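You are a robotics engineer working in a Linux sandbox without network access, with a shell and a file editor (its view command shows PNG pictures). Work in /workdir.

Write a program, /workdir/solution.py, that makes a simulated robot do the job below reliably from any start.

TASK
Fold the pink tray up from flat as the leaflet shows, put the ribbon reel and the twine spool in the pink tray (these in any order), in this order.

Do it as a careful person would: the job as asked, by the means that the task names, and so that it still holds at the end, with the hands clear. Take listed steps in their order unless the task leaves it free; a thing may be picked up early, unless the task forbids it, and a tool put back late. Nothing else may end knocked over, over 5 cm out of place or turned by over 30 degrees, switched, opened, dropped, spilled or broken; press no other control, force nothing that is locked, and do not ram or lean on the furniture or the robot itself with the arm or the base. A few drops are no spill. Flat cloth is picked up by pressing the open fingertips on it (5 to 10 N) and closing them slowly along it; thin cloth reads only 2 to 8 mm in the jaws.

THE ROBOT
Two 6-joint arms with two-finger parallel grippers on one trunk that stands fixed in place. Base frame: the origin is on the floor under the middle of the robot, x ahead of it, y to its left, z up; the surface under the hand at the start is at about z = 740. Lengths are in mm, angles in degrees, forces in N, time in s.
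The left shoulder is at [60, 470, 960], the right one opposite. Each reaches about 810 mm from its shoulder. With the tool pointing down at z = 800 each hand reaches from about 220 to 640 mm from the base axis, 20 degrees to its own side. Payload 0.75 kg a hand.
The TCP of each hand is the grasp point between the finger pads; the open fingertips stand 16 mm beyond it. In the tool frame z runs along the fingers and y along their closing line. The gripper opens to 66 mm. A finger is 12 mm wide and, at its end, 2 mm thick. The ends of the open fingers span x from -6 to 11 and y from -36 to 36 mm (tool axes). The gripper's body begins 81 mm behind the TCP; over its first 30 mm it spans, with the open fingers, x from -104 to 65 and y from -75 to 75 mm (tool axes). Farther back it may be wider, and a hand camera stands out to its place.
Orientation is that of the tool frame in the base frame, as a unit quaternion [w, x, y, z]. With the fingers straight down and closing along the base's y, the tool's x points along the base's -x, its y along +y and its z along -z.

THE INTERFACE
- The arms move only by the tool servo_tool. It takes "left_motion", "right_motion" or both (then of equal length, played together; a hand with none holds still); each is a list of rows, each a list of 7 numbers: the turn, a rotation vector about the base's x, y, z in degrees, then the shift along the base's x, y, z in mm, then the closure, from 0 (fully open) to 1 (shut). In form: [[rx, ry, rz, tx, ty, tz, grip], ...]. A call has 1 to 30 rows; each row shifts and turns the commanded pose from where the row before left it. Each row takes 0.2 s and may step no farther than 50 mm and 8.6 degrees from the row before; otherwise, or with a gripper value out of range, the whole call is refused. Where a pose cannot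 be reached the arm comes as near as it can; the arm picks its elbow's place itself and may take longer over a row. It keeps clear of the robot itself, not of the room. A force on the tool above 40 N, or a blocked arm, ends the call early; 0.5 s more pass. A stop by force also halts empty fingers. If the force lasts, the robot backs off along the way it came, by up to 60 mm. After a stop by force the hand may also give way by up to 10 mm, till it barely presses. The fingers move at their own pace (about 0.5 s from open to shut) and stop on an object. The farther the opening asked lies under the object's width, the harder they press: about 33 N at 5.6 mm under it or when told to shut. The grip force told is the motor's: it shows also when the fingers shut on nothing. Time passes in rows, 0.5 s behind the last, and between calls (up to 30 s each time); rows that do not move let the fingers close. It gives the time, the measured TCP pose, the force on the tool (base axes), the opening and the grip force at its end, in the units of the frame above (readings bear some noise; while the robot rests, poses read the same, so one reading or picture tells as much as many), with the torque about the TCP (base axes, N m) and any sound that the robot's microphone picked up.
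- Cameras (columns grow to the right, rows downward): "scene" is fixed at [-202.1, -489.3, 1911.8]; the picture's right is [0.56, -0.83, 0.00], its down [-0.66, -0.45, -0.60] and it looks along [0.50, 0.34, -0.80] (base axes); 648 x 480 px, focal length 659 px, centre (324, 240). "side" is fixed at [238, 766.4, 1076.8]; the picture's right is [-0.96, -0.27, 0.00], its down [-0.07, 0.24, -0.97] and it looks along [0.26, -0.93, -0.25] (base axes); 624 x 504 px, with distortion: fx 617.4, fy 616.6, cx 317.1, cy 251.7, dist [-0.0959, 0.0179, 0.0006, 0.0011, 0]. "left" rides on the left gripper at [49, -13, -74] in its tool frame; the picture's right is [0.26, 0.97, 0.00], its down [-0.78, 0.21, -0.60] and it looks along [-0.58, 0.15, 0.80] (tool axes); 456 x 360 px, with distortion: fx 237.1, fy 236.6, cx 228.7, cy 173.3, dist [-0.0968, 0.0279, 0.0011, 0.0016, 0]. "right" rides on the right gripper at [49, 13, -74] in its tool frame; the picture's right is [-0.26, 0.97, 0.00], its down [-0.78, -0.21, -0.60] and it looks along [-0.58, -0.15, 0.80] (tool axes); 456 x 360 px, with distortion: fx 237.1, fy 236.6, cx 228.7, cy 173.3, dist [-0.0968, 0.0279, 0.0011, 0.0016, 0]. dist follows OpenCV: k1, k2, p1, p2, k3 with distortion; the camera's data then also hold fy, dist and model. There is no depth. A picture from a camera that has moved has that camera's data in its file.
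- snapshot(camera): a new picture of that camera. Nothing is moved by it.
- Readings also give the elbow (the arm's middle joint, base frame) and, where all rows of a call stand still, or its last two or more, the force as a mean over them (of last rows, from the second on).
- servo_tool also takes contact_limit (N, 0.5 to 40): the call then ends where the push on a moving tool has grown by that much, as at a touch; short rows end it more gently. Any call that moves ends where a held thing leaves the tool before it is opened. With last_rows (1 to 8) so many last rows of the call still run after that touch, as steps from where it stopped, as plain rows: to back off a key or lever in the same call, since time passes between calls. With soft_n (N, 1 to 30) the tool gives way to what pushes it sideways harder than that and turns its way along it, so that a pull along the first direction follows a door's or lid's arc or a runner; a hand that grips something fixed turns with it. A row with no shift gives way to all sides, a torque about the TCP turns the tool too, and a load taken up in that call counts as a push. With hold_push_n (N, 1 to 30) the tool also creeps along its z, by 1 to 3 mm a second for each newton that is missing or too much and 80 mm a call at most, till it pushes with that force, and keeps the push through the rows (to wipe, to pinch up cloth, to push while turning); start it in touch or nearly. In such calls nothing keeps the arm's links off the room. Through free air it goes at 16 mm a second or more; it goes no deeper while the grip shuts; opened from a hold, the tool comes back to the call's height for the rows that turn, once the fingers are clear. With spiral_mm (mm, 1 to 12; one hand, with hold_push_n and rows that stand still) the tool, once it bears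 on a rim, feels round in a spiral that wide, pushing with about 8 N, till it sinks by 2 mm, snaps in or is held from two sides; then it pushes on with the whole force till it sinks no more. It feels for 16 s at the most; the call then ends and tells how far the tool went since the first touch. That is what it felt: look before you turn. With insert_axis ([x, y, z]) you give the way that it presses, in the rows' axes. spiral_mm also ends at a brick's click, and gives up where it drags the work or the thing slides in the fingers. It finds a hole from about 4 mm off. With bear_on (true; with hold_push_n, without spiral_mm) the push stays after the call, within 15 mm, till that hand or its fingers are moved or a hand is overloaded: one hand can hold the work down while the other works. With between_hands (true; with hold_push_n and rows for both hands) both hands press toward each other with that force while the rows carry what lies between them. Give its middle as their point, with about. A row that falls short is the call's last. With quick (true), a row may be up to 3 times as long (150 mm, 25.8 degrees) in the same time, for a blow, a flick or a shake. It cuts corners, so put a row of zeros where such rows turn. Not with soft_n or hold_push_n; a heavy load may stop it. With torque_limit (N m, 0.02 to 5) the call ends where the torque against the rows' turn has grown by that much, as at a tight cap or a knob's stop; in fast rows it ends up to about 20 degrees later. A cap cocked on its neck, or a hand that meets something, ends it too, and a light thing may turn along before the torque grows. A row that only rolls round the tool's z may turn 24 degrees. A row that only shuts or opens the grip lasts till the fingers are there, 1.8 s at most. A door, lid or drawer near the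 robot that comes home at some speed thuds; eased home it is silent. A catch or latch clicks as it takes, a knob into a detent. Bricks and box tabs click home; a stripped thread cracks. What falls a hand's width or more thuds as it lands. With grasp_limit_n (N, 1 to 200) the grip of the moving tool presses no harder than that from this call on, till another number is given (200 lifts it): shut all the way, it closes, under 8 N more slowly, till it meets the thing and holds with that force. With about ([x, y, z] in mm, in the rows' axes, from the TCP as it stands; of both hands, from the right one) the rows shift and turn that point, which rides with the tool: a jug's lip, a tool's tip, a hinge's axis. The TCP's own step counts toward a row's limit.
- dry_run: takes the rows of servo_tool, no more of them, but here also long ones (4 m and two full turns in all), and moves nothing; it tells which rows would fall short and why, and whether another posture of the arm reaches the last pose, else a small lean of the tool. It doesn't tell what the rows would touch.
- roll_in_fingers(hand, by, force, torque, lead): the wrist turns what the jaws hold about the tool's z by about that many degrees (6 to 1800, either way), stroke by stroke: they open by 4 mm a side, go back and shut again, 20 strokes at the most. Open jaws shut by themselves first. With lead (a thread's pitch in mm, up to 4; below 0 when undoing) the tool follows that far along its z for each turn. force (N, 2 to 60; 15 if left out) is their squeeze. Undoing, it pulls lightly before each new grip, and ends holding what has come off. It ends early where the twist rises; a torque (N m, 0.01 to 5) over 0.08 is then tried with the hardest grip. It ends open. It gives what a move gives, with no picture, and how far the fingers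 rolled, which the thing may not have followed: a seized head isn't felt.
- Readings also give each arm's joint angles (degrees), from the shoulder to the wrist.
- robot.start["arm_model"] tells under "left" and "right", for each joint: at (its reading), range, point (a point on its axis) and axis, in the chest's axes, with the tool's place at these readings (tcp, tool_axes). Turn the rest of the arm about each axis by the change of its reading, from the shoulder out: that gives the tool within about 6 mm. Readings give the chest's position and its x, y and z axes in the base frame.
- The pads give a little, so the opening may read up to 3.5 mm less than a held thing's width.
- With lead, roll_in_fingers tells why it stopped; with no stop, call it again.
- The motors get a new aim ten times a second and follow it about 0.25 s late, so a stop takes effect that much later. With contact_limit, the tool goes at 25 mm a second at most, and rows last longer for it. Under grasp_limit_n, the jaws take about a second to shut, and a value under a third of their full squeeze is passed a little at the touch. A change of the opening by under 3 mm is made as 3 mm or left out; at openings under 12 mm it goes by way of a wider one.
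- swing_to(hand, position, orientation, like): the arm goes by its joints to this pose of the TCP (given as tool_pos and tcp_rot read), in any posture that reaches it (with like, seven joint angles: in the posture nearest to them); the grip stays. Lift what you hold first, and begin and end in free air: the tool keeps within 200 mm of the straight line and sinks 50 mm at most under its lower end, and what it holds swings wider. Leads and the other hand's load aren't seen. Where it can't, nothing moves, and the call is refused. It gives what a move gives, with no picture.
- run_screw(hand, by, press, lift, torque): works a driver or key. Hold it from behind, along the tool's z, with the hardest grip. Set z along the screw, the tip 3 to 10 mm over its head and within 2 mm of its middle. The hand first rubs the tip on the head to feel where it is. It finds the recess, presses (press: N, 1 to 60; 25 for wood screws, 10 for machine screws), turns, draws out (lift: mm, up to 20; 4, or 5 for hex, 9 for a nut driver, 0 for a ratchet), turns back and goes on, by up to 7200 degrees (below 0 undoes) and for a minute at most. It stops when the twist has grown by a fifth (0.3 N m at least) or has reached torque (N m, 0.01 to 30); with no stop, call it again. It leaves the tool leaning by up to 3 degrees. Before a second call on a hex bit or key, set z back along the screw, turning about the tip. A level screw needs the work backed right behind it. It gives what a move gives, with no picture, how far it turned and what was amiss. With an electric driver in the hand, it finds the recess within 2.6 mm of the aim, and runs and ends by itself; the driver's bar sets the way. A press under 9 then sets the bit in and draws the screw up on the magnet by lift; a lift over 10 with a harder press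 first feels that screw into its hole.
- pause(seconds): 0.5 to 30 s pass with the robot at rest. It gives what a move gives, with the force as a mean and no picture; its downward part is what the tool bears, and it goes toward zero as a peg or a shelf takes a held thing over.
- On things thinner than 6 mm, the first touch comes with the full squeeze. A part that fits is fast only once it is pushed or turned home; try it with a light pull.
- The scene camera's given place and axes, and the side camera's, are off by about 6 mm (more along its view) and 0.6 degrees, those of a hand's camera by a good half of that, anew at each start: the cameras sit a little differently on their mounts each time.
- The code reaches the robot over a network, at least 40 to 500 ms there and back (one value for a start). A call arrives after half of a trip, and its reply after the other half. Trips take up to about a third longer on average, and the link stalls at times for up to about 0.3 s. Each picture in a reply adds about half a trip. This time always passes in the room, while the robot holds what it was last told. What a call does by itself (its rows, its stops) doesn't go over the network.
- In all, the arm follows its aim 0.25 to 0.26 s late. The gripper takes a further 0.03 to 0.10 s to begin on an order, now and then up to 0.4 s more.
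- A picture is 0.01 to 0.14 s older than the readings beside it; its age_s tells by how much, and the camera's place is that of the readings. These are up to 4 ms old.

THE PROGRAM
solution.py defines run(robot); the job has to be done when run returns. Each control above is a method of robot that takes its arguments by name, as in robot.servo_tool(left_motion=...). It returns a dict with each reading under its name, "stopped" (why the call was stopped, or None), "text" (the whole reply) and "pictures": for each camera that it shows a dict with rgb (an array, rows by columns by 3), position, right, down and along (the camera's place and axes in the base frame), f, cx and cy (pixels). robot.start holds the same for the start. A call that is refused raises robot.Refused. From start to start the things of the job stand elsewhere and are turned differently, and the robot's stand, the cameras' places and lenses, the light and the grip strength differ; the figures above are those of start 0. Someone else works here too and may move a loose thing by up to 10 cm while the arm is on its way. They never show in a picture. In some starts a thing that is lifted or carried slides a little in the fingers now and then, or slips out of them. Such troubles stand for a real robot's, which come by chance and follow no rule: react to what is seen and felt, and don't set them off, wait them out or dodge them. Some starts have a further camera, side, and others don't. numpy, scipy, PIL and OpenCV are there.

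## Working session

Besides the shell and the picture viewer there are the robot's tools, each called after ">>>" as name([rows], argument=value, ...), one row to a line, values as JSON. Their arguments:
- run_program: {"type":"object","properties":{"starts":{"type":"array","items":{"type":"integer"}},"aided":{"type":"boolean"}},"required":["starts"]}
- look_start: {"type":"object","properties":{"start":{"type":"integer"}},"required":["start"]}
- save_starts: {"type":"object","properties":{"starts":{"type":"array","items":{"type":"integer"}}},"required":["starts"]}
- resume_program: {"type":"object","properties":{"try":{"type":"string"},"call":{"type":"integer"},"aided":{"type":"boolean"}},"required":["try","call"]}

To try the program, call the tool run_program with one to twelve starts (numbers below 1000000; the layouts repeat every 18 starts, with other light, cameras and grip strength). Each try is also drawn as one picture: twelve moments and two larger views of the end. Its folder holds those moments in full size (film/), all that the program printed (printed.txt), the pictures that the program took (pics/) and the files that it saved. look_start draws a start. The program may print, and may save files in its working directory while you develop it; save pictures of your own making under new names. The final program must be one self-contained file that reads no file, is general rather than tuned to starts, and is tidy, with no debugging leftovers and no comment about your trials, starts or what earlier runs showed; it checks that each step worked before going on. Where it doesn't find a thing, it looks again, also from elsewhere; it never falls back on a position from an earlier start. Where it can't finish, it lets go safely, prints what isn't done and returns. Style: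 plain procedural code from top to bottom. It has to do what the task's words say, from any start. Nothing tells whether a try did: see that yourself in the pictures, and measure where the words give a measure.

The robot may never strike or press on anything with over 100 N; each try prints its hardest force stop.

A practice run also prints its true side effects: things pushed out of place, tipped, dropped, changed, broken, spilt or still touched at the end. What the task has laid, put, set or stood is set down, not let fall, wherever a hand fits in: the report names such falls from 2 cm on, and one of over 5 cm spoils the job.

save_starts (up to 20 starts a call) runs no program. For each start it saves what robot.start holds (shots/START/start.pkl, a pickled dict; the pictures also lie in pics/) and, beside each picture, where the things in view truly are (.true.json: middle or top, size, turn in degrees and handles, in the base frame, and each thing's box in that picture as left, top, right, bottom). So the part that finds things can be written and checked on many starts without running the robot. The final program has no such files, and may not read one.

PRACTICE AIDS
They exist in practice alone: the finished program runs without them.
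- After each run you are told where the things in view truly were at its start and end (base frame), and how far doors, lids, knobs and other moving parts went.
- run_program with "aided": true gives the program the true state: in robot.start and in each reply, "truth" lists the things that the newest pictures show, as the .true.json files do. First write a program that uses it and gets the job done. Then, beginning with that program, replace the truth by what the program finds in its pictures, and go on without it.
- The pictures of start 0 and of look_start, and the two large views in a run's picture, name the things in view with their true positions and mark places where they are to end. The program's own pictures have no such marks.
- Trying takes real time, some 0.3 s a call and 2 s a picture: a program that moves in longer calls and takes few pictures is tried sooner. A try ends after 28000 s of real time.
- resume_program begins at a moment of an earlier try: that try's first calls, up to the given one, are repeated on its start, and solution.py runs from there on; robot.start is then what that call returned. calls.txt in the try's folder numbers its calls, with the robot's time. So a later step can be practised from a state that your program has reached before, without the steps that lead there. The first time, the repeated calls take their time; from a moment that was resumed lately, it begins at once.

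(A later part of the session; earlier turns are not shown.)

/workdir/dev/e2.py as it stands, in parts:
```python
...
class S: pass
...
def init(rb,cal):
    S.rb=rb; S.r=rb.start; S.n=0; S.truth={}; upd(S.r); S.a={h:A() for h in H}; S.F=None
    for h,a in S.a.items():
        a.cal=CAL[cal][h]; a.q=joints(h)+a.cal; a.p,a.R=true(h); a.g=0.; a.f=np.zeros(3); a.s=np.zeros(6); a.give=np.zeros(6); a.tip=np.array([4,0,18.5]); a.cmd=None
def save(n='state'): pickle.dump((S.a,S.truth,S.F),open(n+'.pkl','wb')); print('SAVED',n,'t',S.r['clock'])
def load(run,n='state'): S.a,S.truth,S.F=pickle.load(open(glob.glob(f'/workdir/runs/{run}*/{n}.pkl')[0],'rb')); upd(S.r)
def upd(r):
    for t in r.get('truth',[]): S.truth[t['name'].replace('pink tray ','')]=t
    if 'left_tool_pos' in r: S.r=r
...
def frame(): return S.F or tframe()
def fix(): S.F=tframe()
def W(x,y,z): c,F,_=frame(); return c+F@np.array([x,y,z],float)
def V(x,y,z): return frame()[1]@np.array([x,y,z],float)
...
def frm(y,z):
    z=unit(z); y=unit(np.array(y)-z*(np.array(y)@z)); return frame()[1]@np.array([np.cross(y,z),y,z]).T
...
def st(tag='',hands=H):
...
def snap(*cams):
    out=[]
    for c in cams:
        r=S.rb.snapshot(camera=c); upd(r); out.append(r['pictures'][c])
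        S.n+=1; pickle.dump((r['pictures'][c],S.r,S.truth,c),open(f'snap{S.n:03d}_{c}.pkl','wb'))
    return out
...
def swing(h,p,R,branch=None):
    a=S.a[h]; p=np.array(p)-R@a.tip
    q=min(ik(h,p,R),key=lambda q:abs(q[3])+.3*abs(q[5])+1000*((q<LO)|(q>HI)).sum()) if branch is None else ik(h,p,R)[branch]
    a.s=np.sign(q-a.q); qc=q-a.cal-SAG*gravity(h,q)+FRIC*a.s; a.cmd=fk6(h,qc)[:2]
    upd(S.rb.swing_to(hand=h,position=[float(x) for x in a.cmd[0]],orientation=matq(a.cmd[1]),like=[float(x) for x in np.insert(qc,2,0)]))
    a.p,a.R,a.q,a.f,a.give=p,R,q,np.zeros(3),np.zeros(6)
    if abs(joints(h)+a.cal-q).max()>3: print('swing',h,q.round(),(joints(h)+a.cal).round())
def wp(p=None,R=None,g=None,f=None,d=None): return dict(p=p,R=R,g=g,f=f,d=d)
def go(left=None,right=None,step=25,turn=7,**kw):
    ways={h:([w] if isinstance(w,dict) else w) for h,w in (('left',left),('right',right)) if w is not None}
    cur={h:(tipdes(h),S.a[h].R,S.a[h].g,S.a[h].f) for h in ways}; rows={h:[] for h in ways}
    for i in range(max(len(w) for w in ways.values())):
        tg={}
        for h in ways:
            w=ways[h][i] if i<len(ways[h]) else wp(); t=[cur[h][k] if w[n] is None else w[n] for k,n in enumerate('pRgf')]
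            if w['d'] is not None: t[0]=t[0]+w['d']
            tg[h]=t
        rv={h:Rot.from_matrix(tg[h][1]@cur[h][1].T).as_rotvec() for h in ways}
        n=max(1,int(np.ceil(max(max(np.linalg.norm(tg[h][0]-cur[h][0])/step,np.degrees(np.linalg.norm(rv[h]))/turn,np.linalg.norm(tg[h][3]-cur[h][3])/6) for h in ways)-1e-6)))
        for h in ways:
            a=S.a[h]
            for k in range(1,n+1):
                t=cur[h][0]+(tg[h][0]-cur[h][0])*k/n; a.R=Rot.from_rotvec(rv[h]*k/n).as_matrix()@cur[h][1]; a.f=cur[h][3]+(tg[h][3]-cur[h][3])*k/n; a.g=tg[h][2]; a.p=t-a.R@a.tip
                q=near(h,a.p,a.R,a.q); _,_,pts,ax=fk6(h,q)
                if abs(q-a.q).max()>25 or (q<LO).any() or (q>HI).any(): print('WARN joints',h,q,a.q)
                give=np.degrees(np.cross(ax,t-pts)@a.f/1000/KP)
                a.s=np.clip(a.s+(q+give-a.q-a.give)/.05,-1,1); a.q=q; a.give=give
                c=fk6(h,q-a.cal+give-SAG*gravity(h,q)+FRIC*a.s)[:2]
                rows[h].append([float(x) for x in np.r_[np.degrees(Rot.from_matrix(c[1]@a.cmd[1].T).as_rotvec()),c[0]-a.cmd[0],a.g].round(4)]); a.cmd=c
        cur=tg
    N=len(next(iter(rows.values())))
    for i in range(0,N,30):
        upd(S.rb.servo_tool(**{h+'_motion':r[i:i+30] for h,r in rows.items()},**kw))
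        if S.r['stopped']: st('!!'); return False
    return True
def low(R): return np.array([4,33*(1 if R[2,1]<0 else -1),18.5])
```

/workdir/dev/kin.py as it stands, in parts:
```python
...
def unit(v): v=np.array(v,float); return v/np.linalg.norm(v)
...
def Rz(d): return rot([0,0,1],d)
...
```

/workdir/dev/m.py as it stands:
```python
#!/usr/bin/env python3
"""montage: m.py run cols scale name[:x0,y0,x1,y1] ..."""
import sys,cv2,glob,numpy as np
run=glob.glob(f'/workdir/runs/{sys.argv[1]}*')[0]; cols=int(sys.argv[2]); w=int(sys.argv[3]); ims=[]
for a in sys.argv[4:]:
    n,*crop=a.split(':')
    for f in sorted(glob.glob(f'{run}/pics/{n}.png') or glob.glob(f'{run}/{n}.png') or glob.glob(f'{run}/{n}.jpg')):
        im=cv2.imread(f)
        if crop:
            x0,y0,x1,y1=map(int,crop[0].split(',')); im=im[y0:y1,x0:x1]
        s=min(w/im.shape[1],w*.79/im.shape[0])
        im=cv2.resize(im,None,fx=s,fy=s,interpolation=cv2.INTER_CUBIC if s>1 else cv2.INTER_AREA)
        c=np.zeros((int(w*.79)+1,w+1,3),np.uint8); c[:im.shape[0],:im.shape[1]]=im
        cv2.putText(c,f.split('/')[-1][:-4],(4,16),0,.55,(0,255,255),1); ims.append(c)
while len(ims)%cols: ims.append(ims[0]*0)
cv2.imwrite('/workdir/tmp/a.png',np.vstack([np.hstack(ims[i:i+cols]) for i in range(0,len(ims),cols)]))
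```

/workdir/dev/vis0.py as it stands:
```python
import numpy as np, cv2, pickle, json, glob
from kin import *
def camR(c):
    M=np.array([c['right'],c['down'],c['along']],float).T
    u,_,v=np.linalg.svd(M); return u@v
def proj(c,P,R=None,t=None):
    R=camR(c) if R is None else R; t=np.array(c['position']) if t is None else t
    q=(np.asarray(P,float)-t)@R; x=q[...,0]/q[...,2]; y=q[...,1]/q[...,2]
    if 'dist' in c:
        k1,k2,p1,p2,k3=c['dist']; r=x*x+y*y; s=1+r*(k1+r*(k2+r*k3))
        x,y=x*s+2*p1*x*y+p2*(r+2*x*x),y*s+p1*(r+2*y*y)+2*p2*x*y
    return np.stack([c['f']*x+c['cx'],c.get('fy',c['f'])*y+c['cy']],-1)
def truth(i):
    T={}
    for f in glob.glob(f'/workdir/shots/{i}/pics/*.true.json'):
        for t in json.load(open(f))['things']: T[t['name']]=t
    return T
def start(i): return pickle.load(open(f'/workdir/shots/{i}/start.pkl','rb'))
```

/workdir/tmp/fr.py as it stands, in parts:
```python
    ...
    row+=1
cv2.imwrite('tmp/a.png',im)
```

```bash
cd /workdir; cat > tmp/lay.py <<'EOF'
import sys; sys.path.insert(0,'dev')
from vis1 import *
ims=[]
for i in range(18):
    T=truth(i); s=start(i); P=s['pictures']
    print(i,T['pink tray']['centre'][:2],T['pink tray']['yaw'],[ (T[n]['centre'][:2]) if n in T else None for n in('ribbon reel','twine spool')],[(n,T[n]['centre'],T[n]['yaw'],T[n]['size']) for n in T if 'leaflet' in n],[n for n in T if 'pink' not in n and n not in('ribbon reel','twine spool','card tray leaflet')])
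    X,Y=np.meshgrid(np.arange(850,50,-3.),np.arange(600,-700,-3.),indexing='ij')
    c=P['scene']; uv=proj(c,np.stack([X,Y,X*0+740],-1)).astype(np.float32)
    im=cv2.remap(c['rgb'][...,::-1],uv[...,0]-.5,uv[...,1]-.5,cv2.INTER_LINEAR)
    for x in (200,370,500,600): cv2.line(im,(0,(850-x)//3),(433,(850-x)//3),(255,0,0) if x!=370 else (0,160,0))
    cv2.line(im,(200,0),(200,300),(0,160,0)); cv2.putText(im,str(i),(5,20),0,.7,(0,0,255),2); ims.append(im)
ims+=[ims[0]*0]*2
cv2.imwrite('tmp/a.png',np.vstack([np.hstack(ims[k:k+4]) for k in range(0,20,4)]))
EOF
python3 tmp/lay.py
```

```text
0 [458.0, -121.0] 73.0 [[494.0, 240.0], [503.0, -481.0]] [] []
1 [480.0, -112.0] -97.0 [[473.0, 233.0], [505.0, -408.0]] [] []
2 [357.0, 17.0] 66.0 [[393.0, 383.0], [383.0, -289.0]] [] []
3 [402.0, -27.0] -69.0 [[446.0, 265.0], [444.0, -412.0]] [] []
4 [318.0, -91.0] -68.0 [[405.0, 260.0], [386.0, -366.0]] [] []
5 [410.0, -66.0] -125.0 [[476.0, 237.0], [511.0, -417.0]] [] []
6 [375.0, -11.0] -115.0 [[388.0, 372.0], [420.0, -331.0]] [] []
7 [421.0, -36.0] -113.0 [[538.0, 351.0], [472.0, -345.0]] [] []
8 [429.0, -105.0] -60.0 [[548.0, 305.0], [587.0, -405.0]] [] []
9 [352.0, 71.0] -97.0 [[463.0, 372.0], [458.0, -329.0]] [] []
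10 [371.0, -73.0] -95.0 [[426.0, 382.0], [479.0, -343.0]] [] []
11 [477.0, -116.0] -103.0 [[484.0, 250.0], [469.0, -401.0]] [] ['foam sticker f']
12 [377.0, -37.0] -88.0 [[474.0, 338.0], [550.0, -386.0]] [('card tray leaflet', [703.0, -66.0, 873.0], -104.0, [420.0, 193.0, 265.0])] []
13 [335.0, 66.0] -96.0 [[416.0, 378.0], [423.0, -276.0]] [] []
14 [319.0, -85.0] -74.0 [[376.0, 326.0], [388.0, -372.0]] [] []
15 [458.0, 30.0] 84.0 [[488.0, 401.0], [502.0, -284.0]] [] []
16 [433.0, -200.0] -64.0 [[430.0, 251.0], [428.0, -477.0]] [] ['foam sticker f']
17 [384.0, -17.0] -71.0 [[462.0, 222.0], [535.0, -433.0]] [] []
```

View /workdir/tmp/a.png

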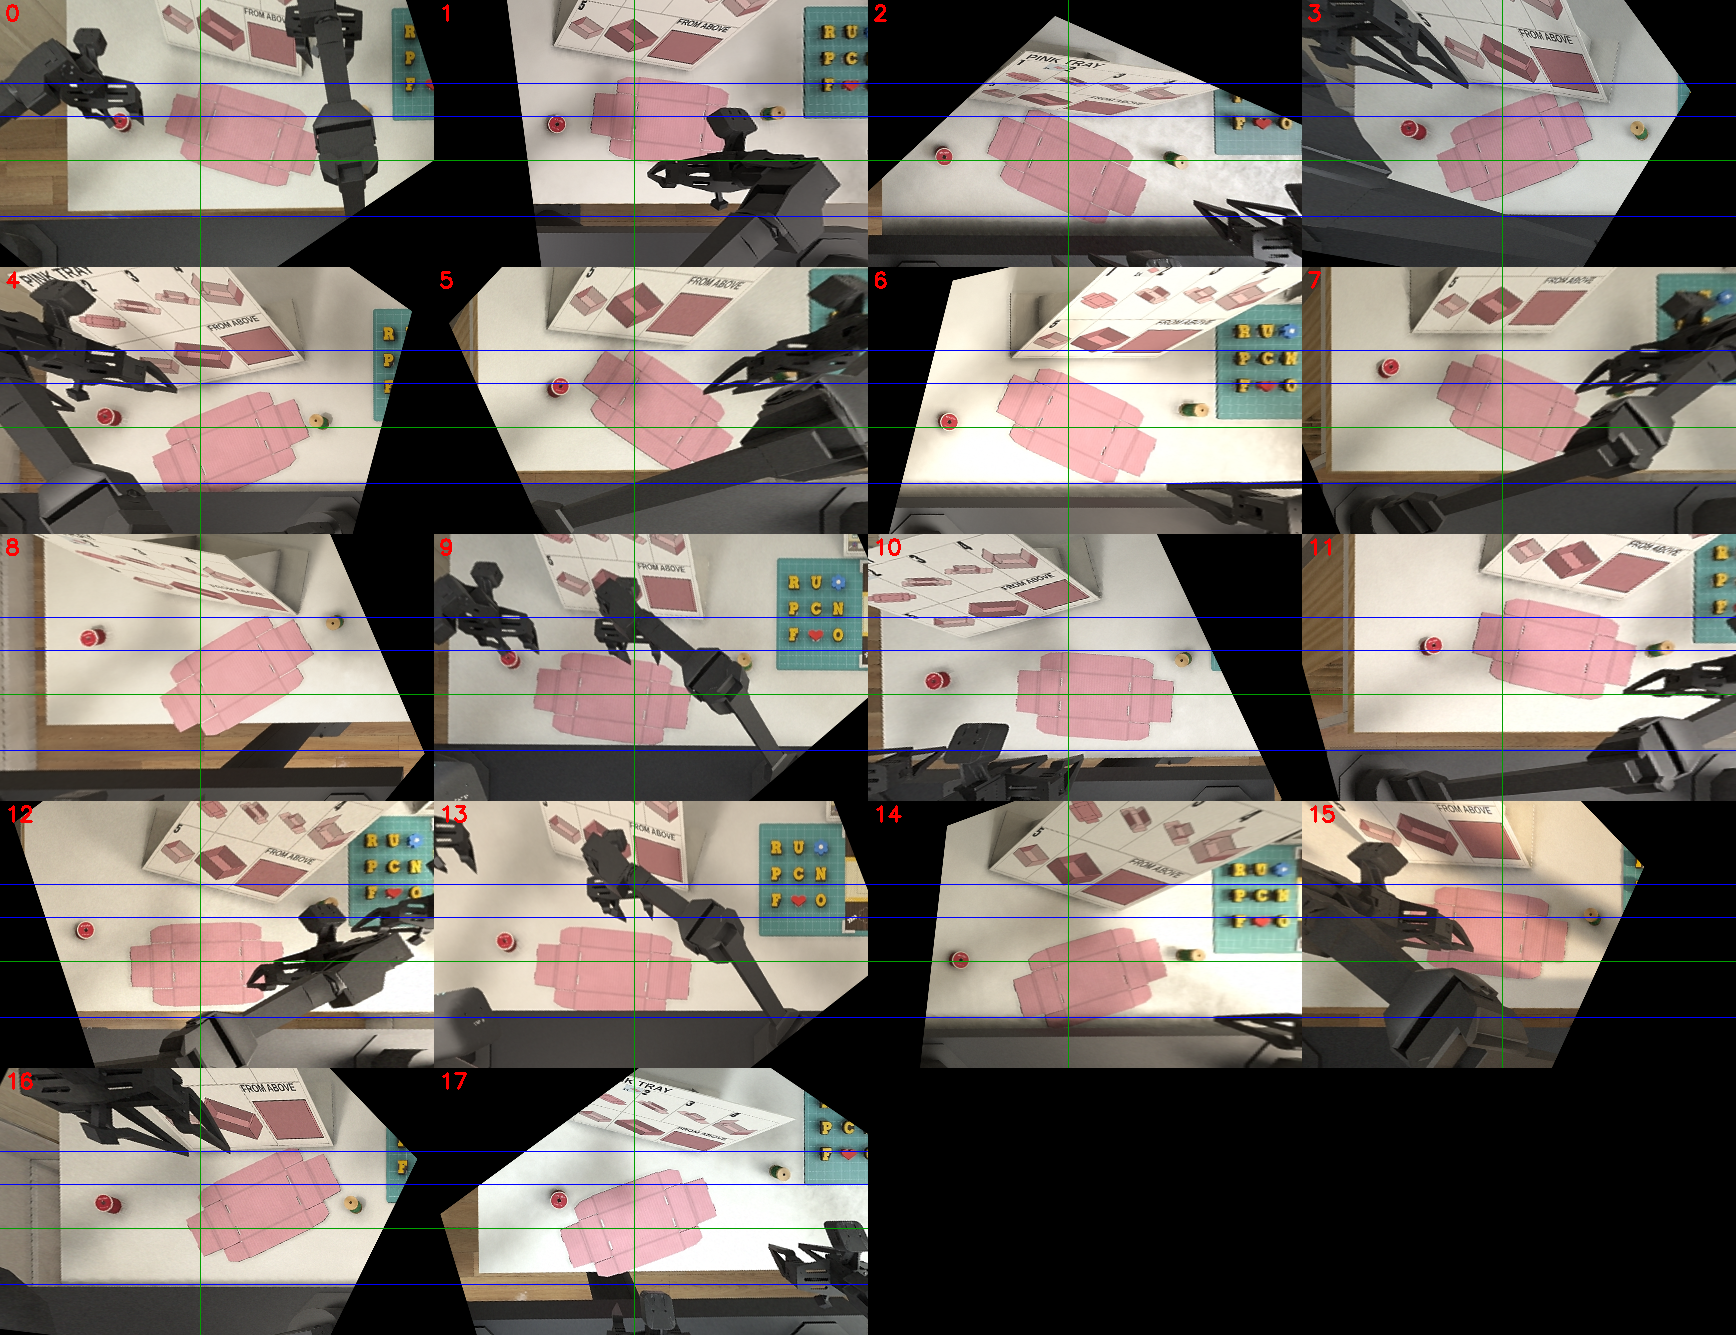

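```bash
cd /workdir; cat > solution.py <<'EOF'
import sys; sys.path.insert(0,'/workdir/dev')
from e2 import *
SG={'left':1,'right':-1}
def drag(goal):
    fix(); c,F,yaw=frame()
    for h in H: swing(h,W(0,SG[h]*130,60),T(-SG[h]*70,20))
    go(**{h:[wp(g=1.),wp(W(0,SG[h]*130,12))] for h in H})
    go(**{h:[wp(W(0,SG[h]*130,3)),wp(f=V(0,0,-5))] for h in H},step=5); st('press')
    ways={h:[] for h in H}
    for k in np.linspace(0,1,7)[1:]:
        for h in H:
            r=Rz(-yaw*k); ways[h].append(wp(c+(goal-c)*k+r@F@[0,SG[h]*130,3],r@S.a[h].R))
    go(**ways,step=10); st('dragged')
    go(**{h:[wp(f=np.zeros(3)),wp(d=V(0,0,70))] for h in H}); fix(); st('up')
def wall(s,h,k):
    y=SG[h]*25
    S.a[k].tip=np.array([4,0,18.5]); R=T(-SG[k]*80,35); S.a[k].tip=np.array([9,0,18.5])
    swing(k,W(-s*12,SG[k]*55,80),R); go(**{k:[wp(g=1.),wp(W(-s*12,SG[k]*55,12))]})
    go(**{k:[wp(W(-s*12,SG[k]*55,3)),wp(f=V(0,0,-18))]},step=5); st('hold',[k])
    R=frm([SG[h],0,0],[-s*.17,-SG[h]*.55,-1]); S.a[h].tip=low(R)+[5,0,0]
    swing(h,W(s*134,y,80),R); go(**{h:[wp(g=0.),wp(W(s*131,y,10))]}); st('above',[h])
    go(**{h:wp(W(s*130,y,1.5))},step=4); st('down',[h])
    go(**{h:wp(W(s*125,y,1.5),f=V(-s*4,0,0))},step=3); st('in',[h])
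    def arc(a,r=58.5): return W(s*(66.4+r*np.cos(np.radians(a))),y,r*np.sin(np.radians(a)))
    def rad(a,n,t=0): a=np.radians(a); return V(-s*(n*np.cos(a)+t*np.sin(a)),0,-n*np.sin(a)+t*np.cos(a))
    for a in (10,20,35,50,70):
        go(**{h:wp(arc(a),f=rad(a,4,a/40))},step=4); st(f'arc{a}',[h])
    go(**{h:[wp(arc(70,72),f=V(0,0,0)),wp(arc(35,75)),wp(arc(12,72))]}); st('free',[h])
    go(**{h:[wp(arc(b,46),f=rad(b,0,max(b-30,0)/35)) for b in range(15,91,15)]},step=10); st('push90',[h])
    for b in (120,150,165):
        go(**{h:[wp(arc(a,46),f=rad(a,0,max(a-30,0)/35)) for a in (b-15,b)]},step=10); st(f'push{b}',[h])
    snap(h,'side')
    go(**{h:[wp(arc(a,46),f=rad(a,0,max(a-90,0)/20)) for a in range(150,59,-15)]+[wp(arc(60,90))]},step=15); st('back')
    go(**{h:wp(d=V(0,SG[h]*100,30)),k:[wp(f=np.zeros(3)),wp(d=V(0,0,90))]}); fix()
def run(robot):
    init(robot,9)
    drag(np.array([360,0,740.]))
    save('a')
    wall(-1,'right','left')
    wall(1,'right','left')
    snap('side')
    save()
EOF
```

```text
(no output)
```

>>> run_program(starts=[9], aided=true)

```text
start 9: the program ran to its end; ended at 79 s after 49 calls; force stops 0; side effects: none; picture: runs/014_start9/film.png
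truly, at the start (base frame, mm): pink tray middle [352.0, 71.0, 741.0], turned -97.0 degrees; ribbon reel middle [463.0, 372.0, 750.0], turned -128.0 degrees; pink tray inside top [356.0, 70.0, 743.0], turned -97.0 degrees; twine spool middle [458.0, -329.0, 755.0], turned 75.0 degrees; pink tray right inner wall middle [326.0, -129.0, 741.0], turned to 0.0 degrees (shut 90.0, open 0.0); pink tray right wall top middle [330.0, -97.0, 741.0], turned to 0.0 degrees (shut 90.0, open 0.0); pink tray right outer wall middle [334.0, -65.0, 741.0], turned to 0.0 degrees (shut 90.0, open 0.0); pink tray right back ear middle [428.0, -75.0, 741.0], turned to 0.0 degrees (shut 90.0, open 0.0); pink tray right front ear middle [241.0, -50.0, 741.0], turned to 0.0 degrees (shut 90.0, open 0.0); pink tray left outer wall middle [370.0, 207.0, 741.0], turned to 0.0 degrees (shut 90.0, open 0.0); pink tray left front ear middle [276.0, 217.0, 741.0], turned to 0.0 degrees (shut 90.0, open 0.0); pink tray front wall middle [257.0, 83.0, 741.0], turned to 0.0 degrees (shut 90.0, open 0.0); pink tray back wall middle [447.0, 59.0, 741.0], turned to 0.0 degrees (shut 90.0, open 0.0); pink tray left wall top middle [374.0, 239.0, 741.0], turned to 0.0 degrees (shut 90.0, open 0.0); pink tray left inner wall middle [378.0, 271.0, 741.0], turned to 0.0 degrees (shut 90.0, open 0.0); pink tray left back ear middle [463.0, 192.0, 741.0], turned to 0.0 degrees (shut 90.0, open 0.0)
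truly, at the end (base frame, mm): pink tray middle [360.0, 10.0, 741.0], turned -95.0 degrees; ribbon reel middle [463.0, 372.0, 750.0], turned -128.0 degrees; pink tray inside top [364.0, 10.0, 743.0], turned -95.0 degrees; twine spool middle [458.0, -329.0, 755.0], turned 75.0 degrees; pink tray right back ear middle [442.0, -132.0, 742.0], turned to 0.0 degrees (shut 90.0, open 0.0); pink tray left outer wall middle [372.0, 147.0, 742.0], turned to 0.1 degrees (shut 90.0, open 0.0); pink tray front wall middle [265.0, 18.0, 742.0], turned to 0.0 degrees (shut 90.0, open 0.0); pink tray right outer wall middle [348.0, -127.0, 742.0], turned to 0.0 degrees (shut 90.0, open 0.0); pink tray left front ear middle [278.0, 152.0, 742.0], turned to 0.0 degrees (shut 90.0, open 0.0); pink tray left wall top middle [375.0, 179.0, 742.0], turned to 0.1 degrees (shut 90.0, open 0.0); pink tray right wall top middle [345.0, -159.0, 742.0], turned to 0.1 degrees (shut 90.0, open 0.0); pink tray back wall middle [455.0, 2.0, 742.0], turned to 0.0 degrees (shut 90.0, open 0.0); pink tray right inner wall middle [343.0, -191.0, 742.0], turned to -0.0 degrees (shut 90.0, open 0.0); pink tray left back ear middle [465.0, 136.0, 742.0], turned to 0.0 degrees (shut 90.0, open 0.0); pink tray left inner wall middle [377.0, 211.0, 742.0], turned to -0.0 degrees (shut 90.0, open 0.0); pink tray right front ear middle [254.0, -116.0, 742.0], turned to 0.0 degrees (shut 90.0, open 0.0)
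truly, parts that move: pink tray right inner wall turns from 90 (shut) to 0 (open) degrees: 0 at the start, 0 to 0 on the way, -0 at the end; pink tray right wall top turns from 90 (shut) to 0 (open) degrees: 0 at the start, 0 to 0.1 on the way, 0.1 at the end; pink tray right outer wall turns from 90 (shut) to 0 (open) degrees: 0 at the start, 0 to 0 on the way, 0 at the end; pink tray right back ear turns from 90 (shut) to 0 (open) degrees: 0 at the start, 0 to 0 on the way, 0 at the end; pink tray right front ear turns from 90 (shut) to 0 (open) degrees: 0 at the start, 0 to 0 on the way, 0 at the end; pink tray left outer wall turns from 90 (shut) to 0 (open) degrees: 0 at the start, 0 to 0.1 on the way, 0.1 at the end; pink tray left front ear turns from 90 (shut) to 0 (open) degrees: 0 at the start, 0 to 0 on the way, 0 at the end; pink tray front wall turns from 90 (shut) to 0 (open) degrees: 0 at the start, 0 to 0 on the way, 0 at the end
 1 14] |r [-1 -132 5] e[-0.7 -1.8 1.6] F[-1 -4 13]
dragged t10 @363,11,741 y-93 |l [8 68 4] e[7.7 8.6 1.3] F[-3 8 10] |r [27 -193 5] e[-5.4 5.1 2.2] F[-0 7 2]
up t12 @364,9,742 y-93 |l [-12 119 72] e[-1.3 -1.7 -1 ] F[-0 -1 -5] |r [4 -139 71] e[0.7 0.3 -1.8] F[0 0 -5]
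SAVED a t 11.9
hold t17 @364,10,741 y-93 |l [13 57 2] e[0.7 2.3 -0.7] F[2 -5 17]
above t20 @364,10,741 y-93 |r [-133 -24 31] e[-1.5 0.7 20.8] F[-1 1 3]
down t21 @364,11,741 y-93 |r [-133 -25 30] e[-2.6 0.4 28.5] F[-1 0 3]
in t22 @364,11,741 y-93 |r [-105 -33 30] e[20.3 -8.2 28.3] F[-3 -6 3]
arc10 t24 @364,11,741 y-93 |r [-105 -32 37] e[19.3 -7.4 26.7] F[1 4 -5]
arc20 t25 @364,11,741 y-93 |r [-102 -34 46] e[19.2 -9.4 25.6] F[0 0 -5]
arc35 t26 @364,11,741 y-93 |r [-98 -35 57] e[16.3 -10.3 23.7] F[-1 0 -5]
arc50 t28 @364,11,741 y-93 |r [-89 -37 68] e[14.8 -11.7 22.8] F[-0 1 -5]
arc70 t30 @364,11,741 y-93 |r [-74 -37 76] e[12.3 -11.8 21 ] F[-1 1 -4]
free t32 @364,11,741 y-93 |r [-136 -29 54] e[0.9 -4.4 39.4] F[1 1 3]
push90 t35 @364,11,741 y-93 |r [-56 -31 86] e[10.7 -6.3 40.3] F[-5 -5 2]
push120 t37 @364,11,741 y-93 |r [-30 -34 79] e[13.5 -8.7 38.9] F[-6 -6 1]
push150 t38 @364,11,741 y-93 |r [-17 -35 59] e[9.3 -10.3 35.7] F[-6 -5 3]
push165 t40 @364,11,741 y-93 |r [-17 -34 46] e[5 -9.5 34.6] F[-4 -5 3]
back t43 @364,11,741 y-93 |l [13 58 2] e[1.1 2.7 -0.9] F[1 -4 19] |r [-111 -27 117] e[0.3 -1.8 39 ] F[3 7 -2]
hold t50 @364,11,741 y-93 |l [-15 54 2] e[-2.8 -1 -0.7] F[0 -2 20]
above t54 @364,11,741 y-93 |r [132 -26 11] e[0.9 -1 1 ] F[0 0 3]
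down t55 @364,11,741 y-93 |r [131 -26 3] e[0.9 -0.8 1.2] F[1 -1 4]
in t56 @364,11,741 y-93 |r [126 -25 2] e[1.3 0.2 0.5] F[16 8 -4]
arc10 t57 @362,11,741 y-94 f=3 |r [124 -27 6] e[0.4 -1.5 -4.3] F[17 7 -6]
arc20 t59 @360,11,741 y-95 f=8 |r [121 -28 12] e[-0.4 -3.1 -7.8] F[17 8 -8]
arc35 t60 @359,11,741 y-95 |r [82 -9 23] e[-32.3 15.7 -10.3] F[7 7 -5]
arc50 t62 @359,11,741 y-95 |r [77 -14 34] e[-27.1 10.6 -11 ] F[9 8 -4]
arc70 t64 @359,11,741 y-95 |r [64 -18 41] e[-22.6 6.6 -13.6] F[8 8 -4]
free t65 @359,11,741 y-95 |r [136 -24 16] e[-0.4 1.3 1.2] F[-9 -8 4]
push90 t69 @359,11,741 y-95 |r [53 -19 41] e[-13.2 6.3 -5 ] F[6 8 -4]
push120 t70 @359,11,741 y-95 |r [27 -20 32] e[-16.7 5.1 -7.4] F[7 7 -4]
push150 t72 @359,11,741 y-95 |r [14 -23 17] e[-12.9 2 -6.1] F[1 1 3]
push165 t73 @359,11,741 y-95 |r [13 -27 5] e[-8.9 -1.6 -6.8] F[1 2 3]
back t76 @359,10,741 y-95 |l [-17 55 2] e[-5.2 -0.4 -1.1] F[-3 1 24] |r [111 -24 79] e[-0.4 1 0.9] F[-4 -4 -2]
SAVED state t 78.8
```

```bash
cd /workdir; sed -n 9,16p runs/014_start9/calls.txt | cut -c1-400; python3 dev/m.py 014 3 600 'film/0[3-5]*' 'film/0[89]*' '*_side'
```

```text
9 16.8 s servo_tool
10 18.2 s swing_to
11 20.1 s servo_tool
12 21.4 s servo_tool
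13 22.4 s servo_tool
14 23.7 s servo_tool
15 25.0 s servo_tool
16 26.5 s servo_tool
```

View /workdir/tmp/a.png

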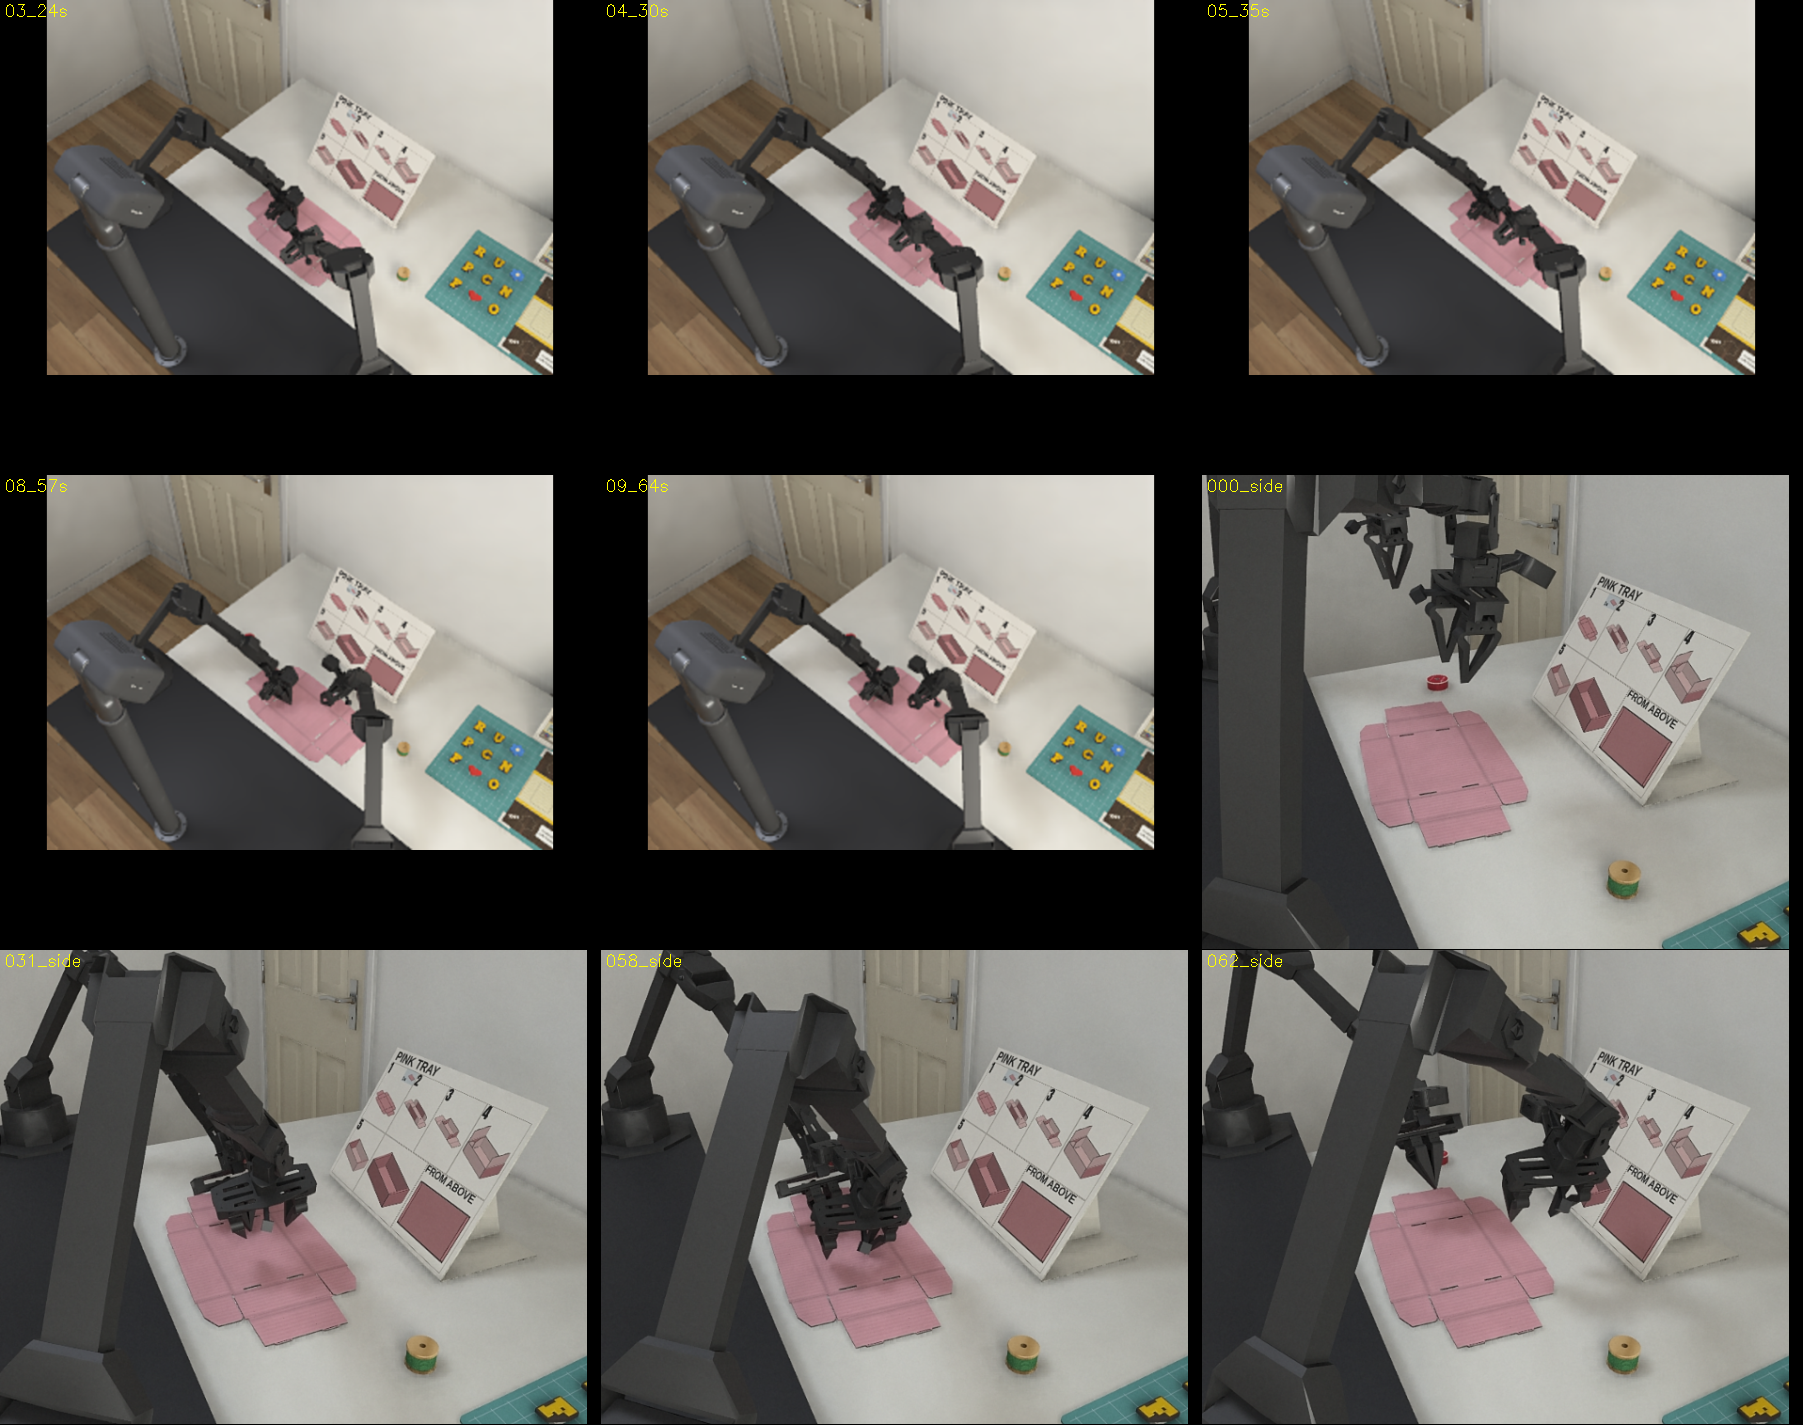

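```bash
cd /workdir; python3 - <<'EOF'
import re
s=open('dev/e2.py').read()
s=s.replace("""        if S.r['stopped']: st('!!'); return False""","""        S.log.append(({h:(a.cmd,a.q,a.give,a.s,a.f,a.tip,a.cal) for h,a in S.a.items()},{k:v for k,v in S.r.items() if k not in('truth','pictures')}))
        if S.r['stopped']: st('!!'); return False
        m=[l for l in S.r['text'].split('\\n') if re.search('short|reach|near as|clear of',l)]
        if m: print('TEXT',m)""")
s=s.replace("S.F=None\n","S.F=None; S.log=[]\n",1)
s=s.replace("print('SAVED'","pickle.dump(S.log,open('log.pkl','wb')); print('SAVED'")
open('dev/e2.py','w').write(s)
EOF
cat > solution.py <<'EOF'
import sys; sys.path.insert(0,'/workdir/dev')
from e2 import *
def run(robot):
    init(robot,9); S.F=(np.array([0,0,740.]),np.eye(3),0)
    swing('left',W(330,300,200),T(-40,0))
    h='right'; first=True
    for roll in (1,-1):
      for lean in (0,.27,.55):
        for tilt in (0,.17):
            R=frm([-roll,0,0],[tilt,lean,-1]); S.a[h].tip=np.array([4,33*roll,18.5]); S.a[h].cal=np.zeros(6)
            swing(h,W(290,-40,90),R)
            r=robot.dry_run(right_motion=[[0,0,0,0,0,-90,0]]+[[0,0,0,-5,0,0,0]]*28)
            m=re.search(r'[Rr]ows? (\d+)',r['text'])
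            print(roll,lean,tilt,m and 290-5*(int(m.group(1))-1),r['text'][:600 if first else 0]); first=False
    R=frm([-1,0,0],[.17,.55,-1]); swing(h,W(290,-40,90),R); go(right=wp(W(200,-40,15))); print(S.r['text'][:700],S.r['stopped'],list(S.r))
EOF
```

```text
(no output)
```

>>> run_program(starts=[9], aided=true)

```text
start 9: the program ran to its end; ended at 26 s after 27 calls; force stops 0; side effects: none; picture: runs/015_start9/film.png
truly, at the start (base frame, mm): pink tray middle [352.0, 71.0, 741.0], turned -97.0 degrees; ribbon reel middle [463.0, 372.0, 750.0], turned -128.0 degrees; pink tray inside top [356.0, 70.0, 743.0], turned -97.0 degrees; twine spool middle [458.0, -329.0, 755.0], turned 75.0 degrees; pink tray right inner wall middle [326.0, -129.0, 741.0], turned to 0.0 degrees (shut 90.0, open 0.0); pink tray right wall top middle [330.0, -97.0, 741.0], turned to 0.0 degrees (shut 90.0, open 0.0); pink tray right outer wall middle [334.0, -65.0, 741.0], turned to 0.0 degrees (shut 90.0, open 0.0); pink tray right back ear middle [428.0, -75.0, 741.0], turned to 0.0 degrees (shut 90.0, open 0.0); pink tray right front ear middle [241.0, -50.0, 741.0], turned to 0.0 degrees (shut 90.0, open 0.0); pink tray left outer wall middle [370.0, 207.0, 741.0], turned to 0.0 degrees (shut 90.0, open 0.0); pink tray left front ear middle [276.0, 217.0, 741.0], turned to 0.0 degrees (shut 90.0, open 0.0); pink tray front wall middle [257.0, 83.0, 741.0], turned to 0.0 degrees (shut 90.0, open 0.0); pink tray back wall middle [447.0, 59.0, 741.0], turned to 0.0 degrees (shut 90.0, open 0.0); pink tray left wall top middle [374.0, 239.0, 741.0], turned to 0.0 degrees (shut 90.0, open 0.0); pink tray left inner wall middle [378.0, 271.0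, 741.0], turned to 0.0 degrees (shut 90.0, open 0.0); pink tray left back ear middle [463.0, 192.0, 741.0], turned to 0.0 degrees (shut 90.0, open 0.0)
truly, at the end (base frame, mm): pink tray middle [352.0, 71.0, 741.0], turned -97.0 degrees; ribbon reel middle [463.0, 372.0, 750.0], turned -128.0 degrees; pink tray inside top [356.0, 70.0, 743.0], turned -97.0 degrees; twine spool middle [458.0, -329.0, 755.0], turned 75.0 degrees; pink tray right front ear middle [241.0, -50.0, 741.0], turned to 0.0 degrees (shut 90.0, open 0.0); pink tray right outer wall middle [334.0, -65.0, 741.0], turned to 0.0 degrees (shut 90.0, open 0.0); pink tray right wall top middle [330.0, -97.0, 741.0], turned to 0.0 degrees (shut 90.0, open 0.0); pink tray right inner wall middle [326.0, -129.0, 741.0], turned to 0.0 degrees (shut 90.0, open 0.0); pink tray front wall middle [257.0, 83.0, 741.0], turned to 0.0 degrees (shut 90.0, open 0.0); pink tray right back ear middle [428.0, -75.0, 741.0], turned to 0.0 degrees (shut 90.0, open 0.0); pink tray left inner wall middle [378.0, 271.0, 741.0], turned to 0.0 degrees (shut 90.0, open 0.0); pink tray left wall top middle [374.0, 239.0, 741.0], turned to 0.0 degrees (shut 90.0, open 0.0); pink tray left outer wall middle [370.0, 207.0, 741.0], turned to 0.0 degrees (shut 90.0, open 0.0); pink tray left front ear middle [276.0, 217.0, 741.0], turned to 0.0 degrees (shut 90.0, open 0.0); pink tray back wall middle [447.0, 59.0, 741.0], turned to 0.0 degrees (shut 90.0, open 0.0); pink tray left back ear middle [463.0, 192.0, 741.0], turned to 0.0 degrees (shut 90.0, open 0.0)
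truly, parts that move: pink tray right inner wall turns from 90 (shut) to 0 (open) degrees: 0 at the start, 0 to 0 on the way, 0 at the end; pink tray right wall top turns from 90 (shut) to 0 (open) degrees: 0 at the start, 0 to 0 on the way, 0 at the end; pink tray right outer wall turns from 90 (shut) to 0 (open) degrees: 0 at the start, 0 to 0 on the way, 0 at the end; pink tray right back ear turns from 90 (shut) to 0 (open) degrees: 0 at the start, 0 to 0 on the way, 0 at the end; pink tray right front ear turns from 90 (shut) to 0 (open) degrees: 0 at the start, 0 to 0 on the way, 0 at the end; pink tray left outer wall turns from 90 (shut) to 0 (open) degrees: 0 at the start, 0 to 0 on the way, 0 at the end; pink tray left front ear turns from 90 (shut) to 0 (open) degrees: 0 at the start, 0 to 0 on the way, 0 at the end; pink tray front wall turns from 90 (shut) to 0 (open) degrees: 0 at the start, 0 to 0 on the way, 0 at the end
1 0 0 200 right hand would fall short: row 19, 20, 21, 22, 23, 24, 25, 26, 27, 28, 29 (row 19: the arm would meet the robot's body; short by 5.0 mm and 0.0 degrees; no clear posture reaches the last pose from here)
1 0 0.17 215 
1 0.27 0 195 
1 0.27 0.17 230 
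1 0.55 0 210 
1 0.55 0.17 230 
-1 0 0 200 
-1 0 0.17 230 
-1 0.27 0 210 
-1 0.27 0.17 230 
-1 0.55 0 210 
-1 0.55 0.17 230 
WARN joints right [ 77.2  26.9 122.8 -77.5   2.2  66.3] [ 74.3  24.8 121.9 -12.2   3.5  -1.5]
TEXT ["right hand out of reach, approached as far as the arm can: row 2 (row 2: the arm would meet the robot's body; short by 21.0 mm and 0.0 degrees)"]
clock: 25.6
left_tool_pos: [331.1, 301.8, 960.8]
left_tcp_rot: [-0.027, 0.308, 0.951, -0.02]
left_contact_force: [2.8, -2.4, -0.6]
left_ft_torque: [0.01, 0.02, 0.04]
left_finger_gap: 66.0
left_gripper_force: 0.2
left_joint angles: [30.0, -2.6, 0.0, 112.6, 2.9, 72.7, -6.9]
left_elbow: [99.0, 447.0, 1262.0]
right_tool_pos: [234.5, -42.0, 826.2]
right_tcp_rot: [0.225, -0.668, 0.698, 0.126]
right_contact_force: [0.5, 1.3, 3.2]
right_ft_torque: [-0.14, 0.07, -0.02]
right_finger_gap: 66.0
right_gripper_force: 0.1
right_joint angles: [66.4, 20.4, 0.0, 117.0, 14.3, 13.4, -34.2]
right_elbow: [124.1, -322.9, 1220.1]
right hand out of reach, approached as far as the arm can: row 2 (row 2: the arm would None ['stopped', 'text', 'clock', 'left_tool_pos', 'left_tcp_rot', 'left_contact_force', 'left_ft_torque', 'left_finger_gap', 'left_gripper_force', 'left_joint angles', 'left_elbow', 'right_tool_pos', 'right_tcp_rot', 'right_contact_force', 'right_ft_torque', 'right_finger_gap', 'right_gripper_force', 'right_joint angles', 'right_elbow', 'right hand out of reach, approached as far as the arm can', "right joints allow a turn about the tool's z of", 'chest position', 'chest axes', 'truth', 'pictures']
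```

```bash
cd /workdir; cat > dev/steps.py <<'EOF'
from e2 import *
SG={'left':1,'right':-1}
def drag(goal,u=130):
    fix(); c,F,yaw=frame()
    for h in H: S.a[h].tip=np.array([9,0,18.5]); swing(h,W(0,SG[h]*u,80),T(-SG[h]*70,20))
    go(**{h:[wp(g=1.),wp(W(0,SG[h]*u,12))] for h in H})
    go(**{h:[wp(W(0,SG[h]*u,3)),wp(f=V(0,0,-3))] for h in H},step=5)
    ways={h:[] for h in H}; d=unit(goal-c)*1.5
    for k in np.linspace(0,1,7)[1:]:
        for h in H:
            r=Rz(-yaw*k); ways[h].append(wp(c+(goal-c)*k+r@F@[0,SG[h]*u,3],r@S.a[h].R,f=V(0,0,-3)+d))
    go(**ways,step=10); st('dragged')
    go(**{h:[wp(f=np.zeros(3)),wp(d=V(0,0,90))] for h in H}); fix()
def wall(s,h,k,lean=.35,tilt=.1):
    y=SG[h]*35
    R=T(-SG[k]*80,40); S.a[k].tip=np.array([9,0,18.5])
    swing(k,W(-s*12,SG[k]*55,90),R); go(**{k:[wp(g=1.),wp(W(-s*12,SG[k]*55,12))]})
    go(**{k:[wp(W(-s*12,SG[k]*55,3)),wp(f=V(0,0,-18))]},step=5); st('hold',[k])
    R=frm([SG[h],0,0],[-s*tilt,-SG[h]*lean,-1]); S.a[h].tip=low(R)+[5,0,0]
    swing(h,W(s*130,y,90),R); go(**{h:[wp(g=0.),wp(W(s*130,y,10))]})
    go(**{h:[wp(W(s*129,y,0)),wp(f=V(0,0,-3))]},step=4); st('down',[h])
    go(**{h:wp(W(s*125,y,0),f=V(-s*3,0,-1))},step=2); st('in',[h])
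    def arc(a,r=58.5): return W(s*(66.4+r*np.cos(np.radians(a))),y,r*np.sin(np.radians(a)))
    def rad(a,n,t=0): a=np.radians(a); return V(-s*(n*np.cos(a)+t*np.sin(a)),0,-n*np.sin(a)+t*np.cos(a))
    for a in (10,20,35,50,70):
        go(**{h:wp(arc(a),f=rad(a,2.5,a/40))},step=4); st(f'arc{a}',[h])
    go(**{h:[wp(arc(70,72),f=V(0,0,0)),wp(arc(35,72)),wp(arc(12,68))]}); st('free',[h])
    go(**{h:[wp(arc(b,46),f=rad(b,0,max(b-30,0)/35)) for b in range(15,91,15)]},step=10); st('push90',[h])
    for b in (120,150,165):
        go(**{h:[wp(arc(a,46),f=rad(a,0,max(a-30,0)/35)) for a in (b-15,b)]},step=10); st(f'push{b}',[h])
    snap(h,'side')
    go(**{h:[wp(arc(a,46),f=rad(a,0,max(a-90,0)/20)) for a in range(150,59,-15)]+[wp(arc(60,90))]},step=15); st('back')
    go(**{h:wp(d=V(0,SG[h]*100,30)),k:[wp(f=np.zeros(3)),wp(d=V(0,0,90))]}); fix()
EOF
cat > solution.py <<'EOF'
import sys; sys.path.insert(0,'/workdir/dev')
from steps import *
def run(robot):
    init(robot,9)
    drag(np.array([370,-20,740.]))
    save('a')
    wall(1,'right','left')
    wall(-1,'right','left',tilt=.05)
    snap('side')
    save()
EOF
```

```text
(no output)
```

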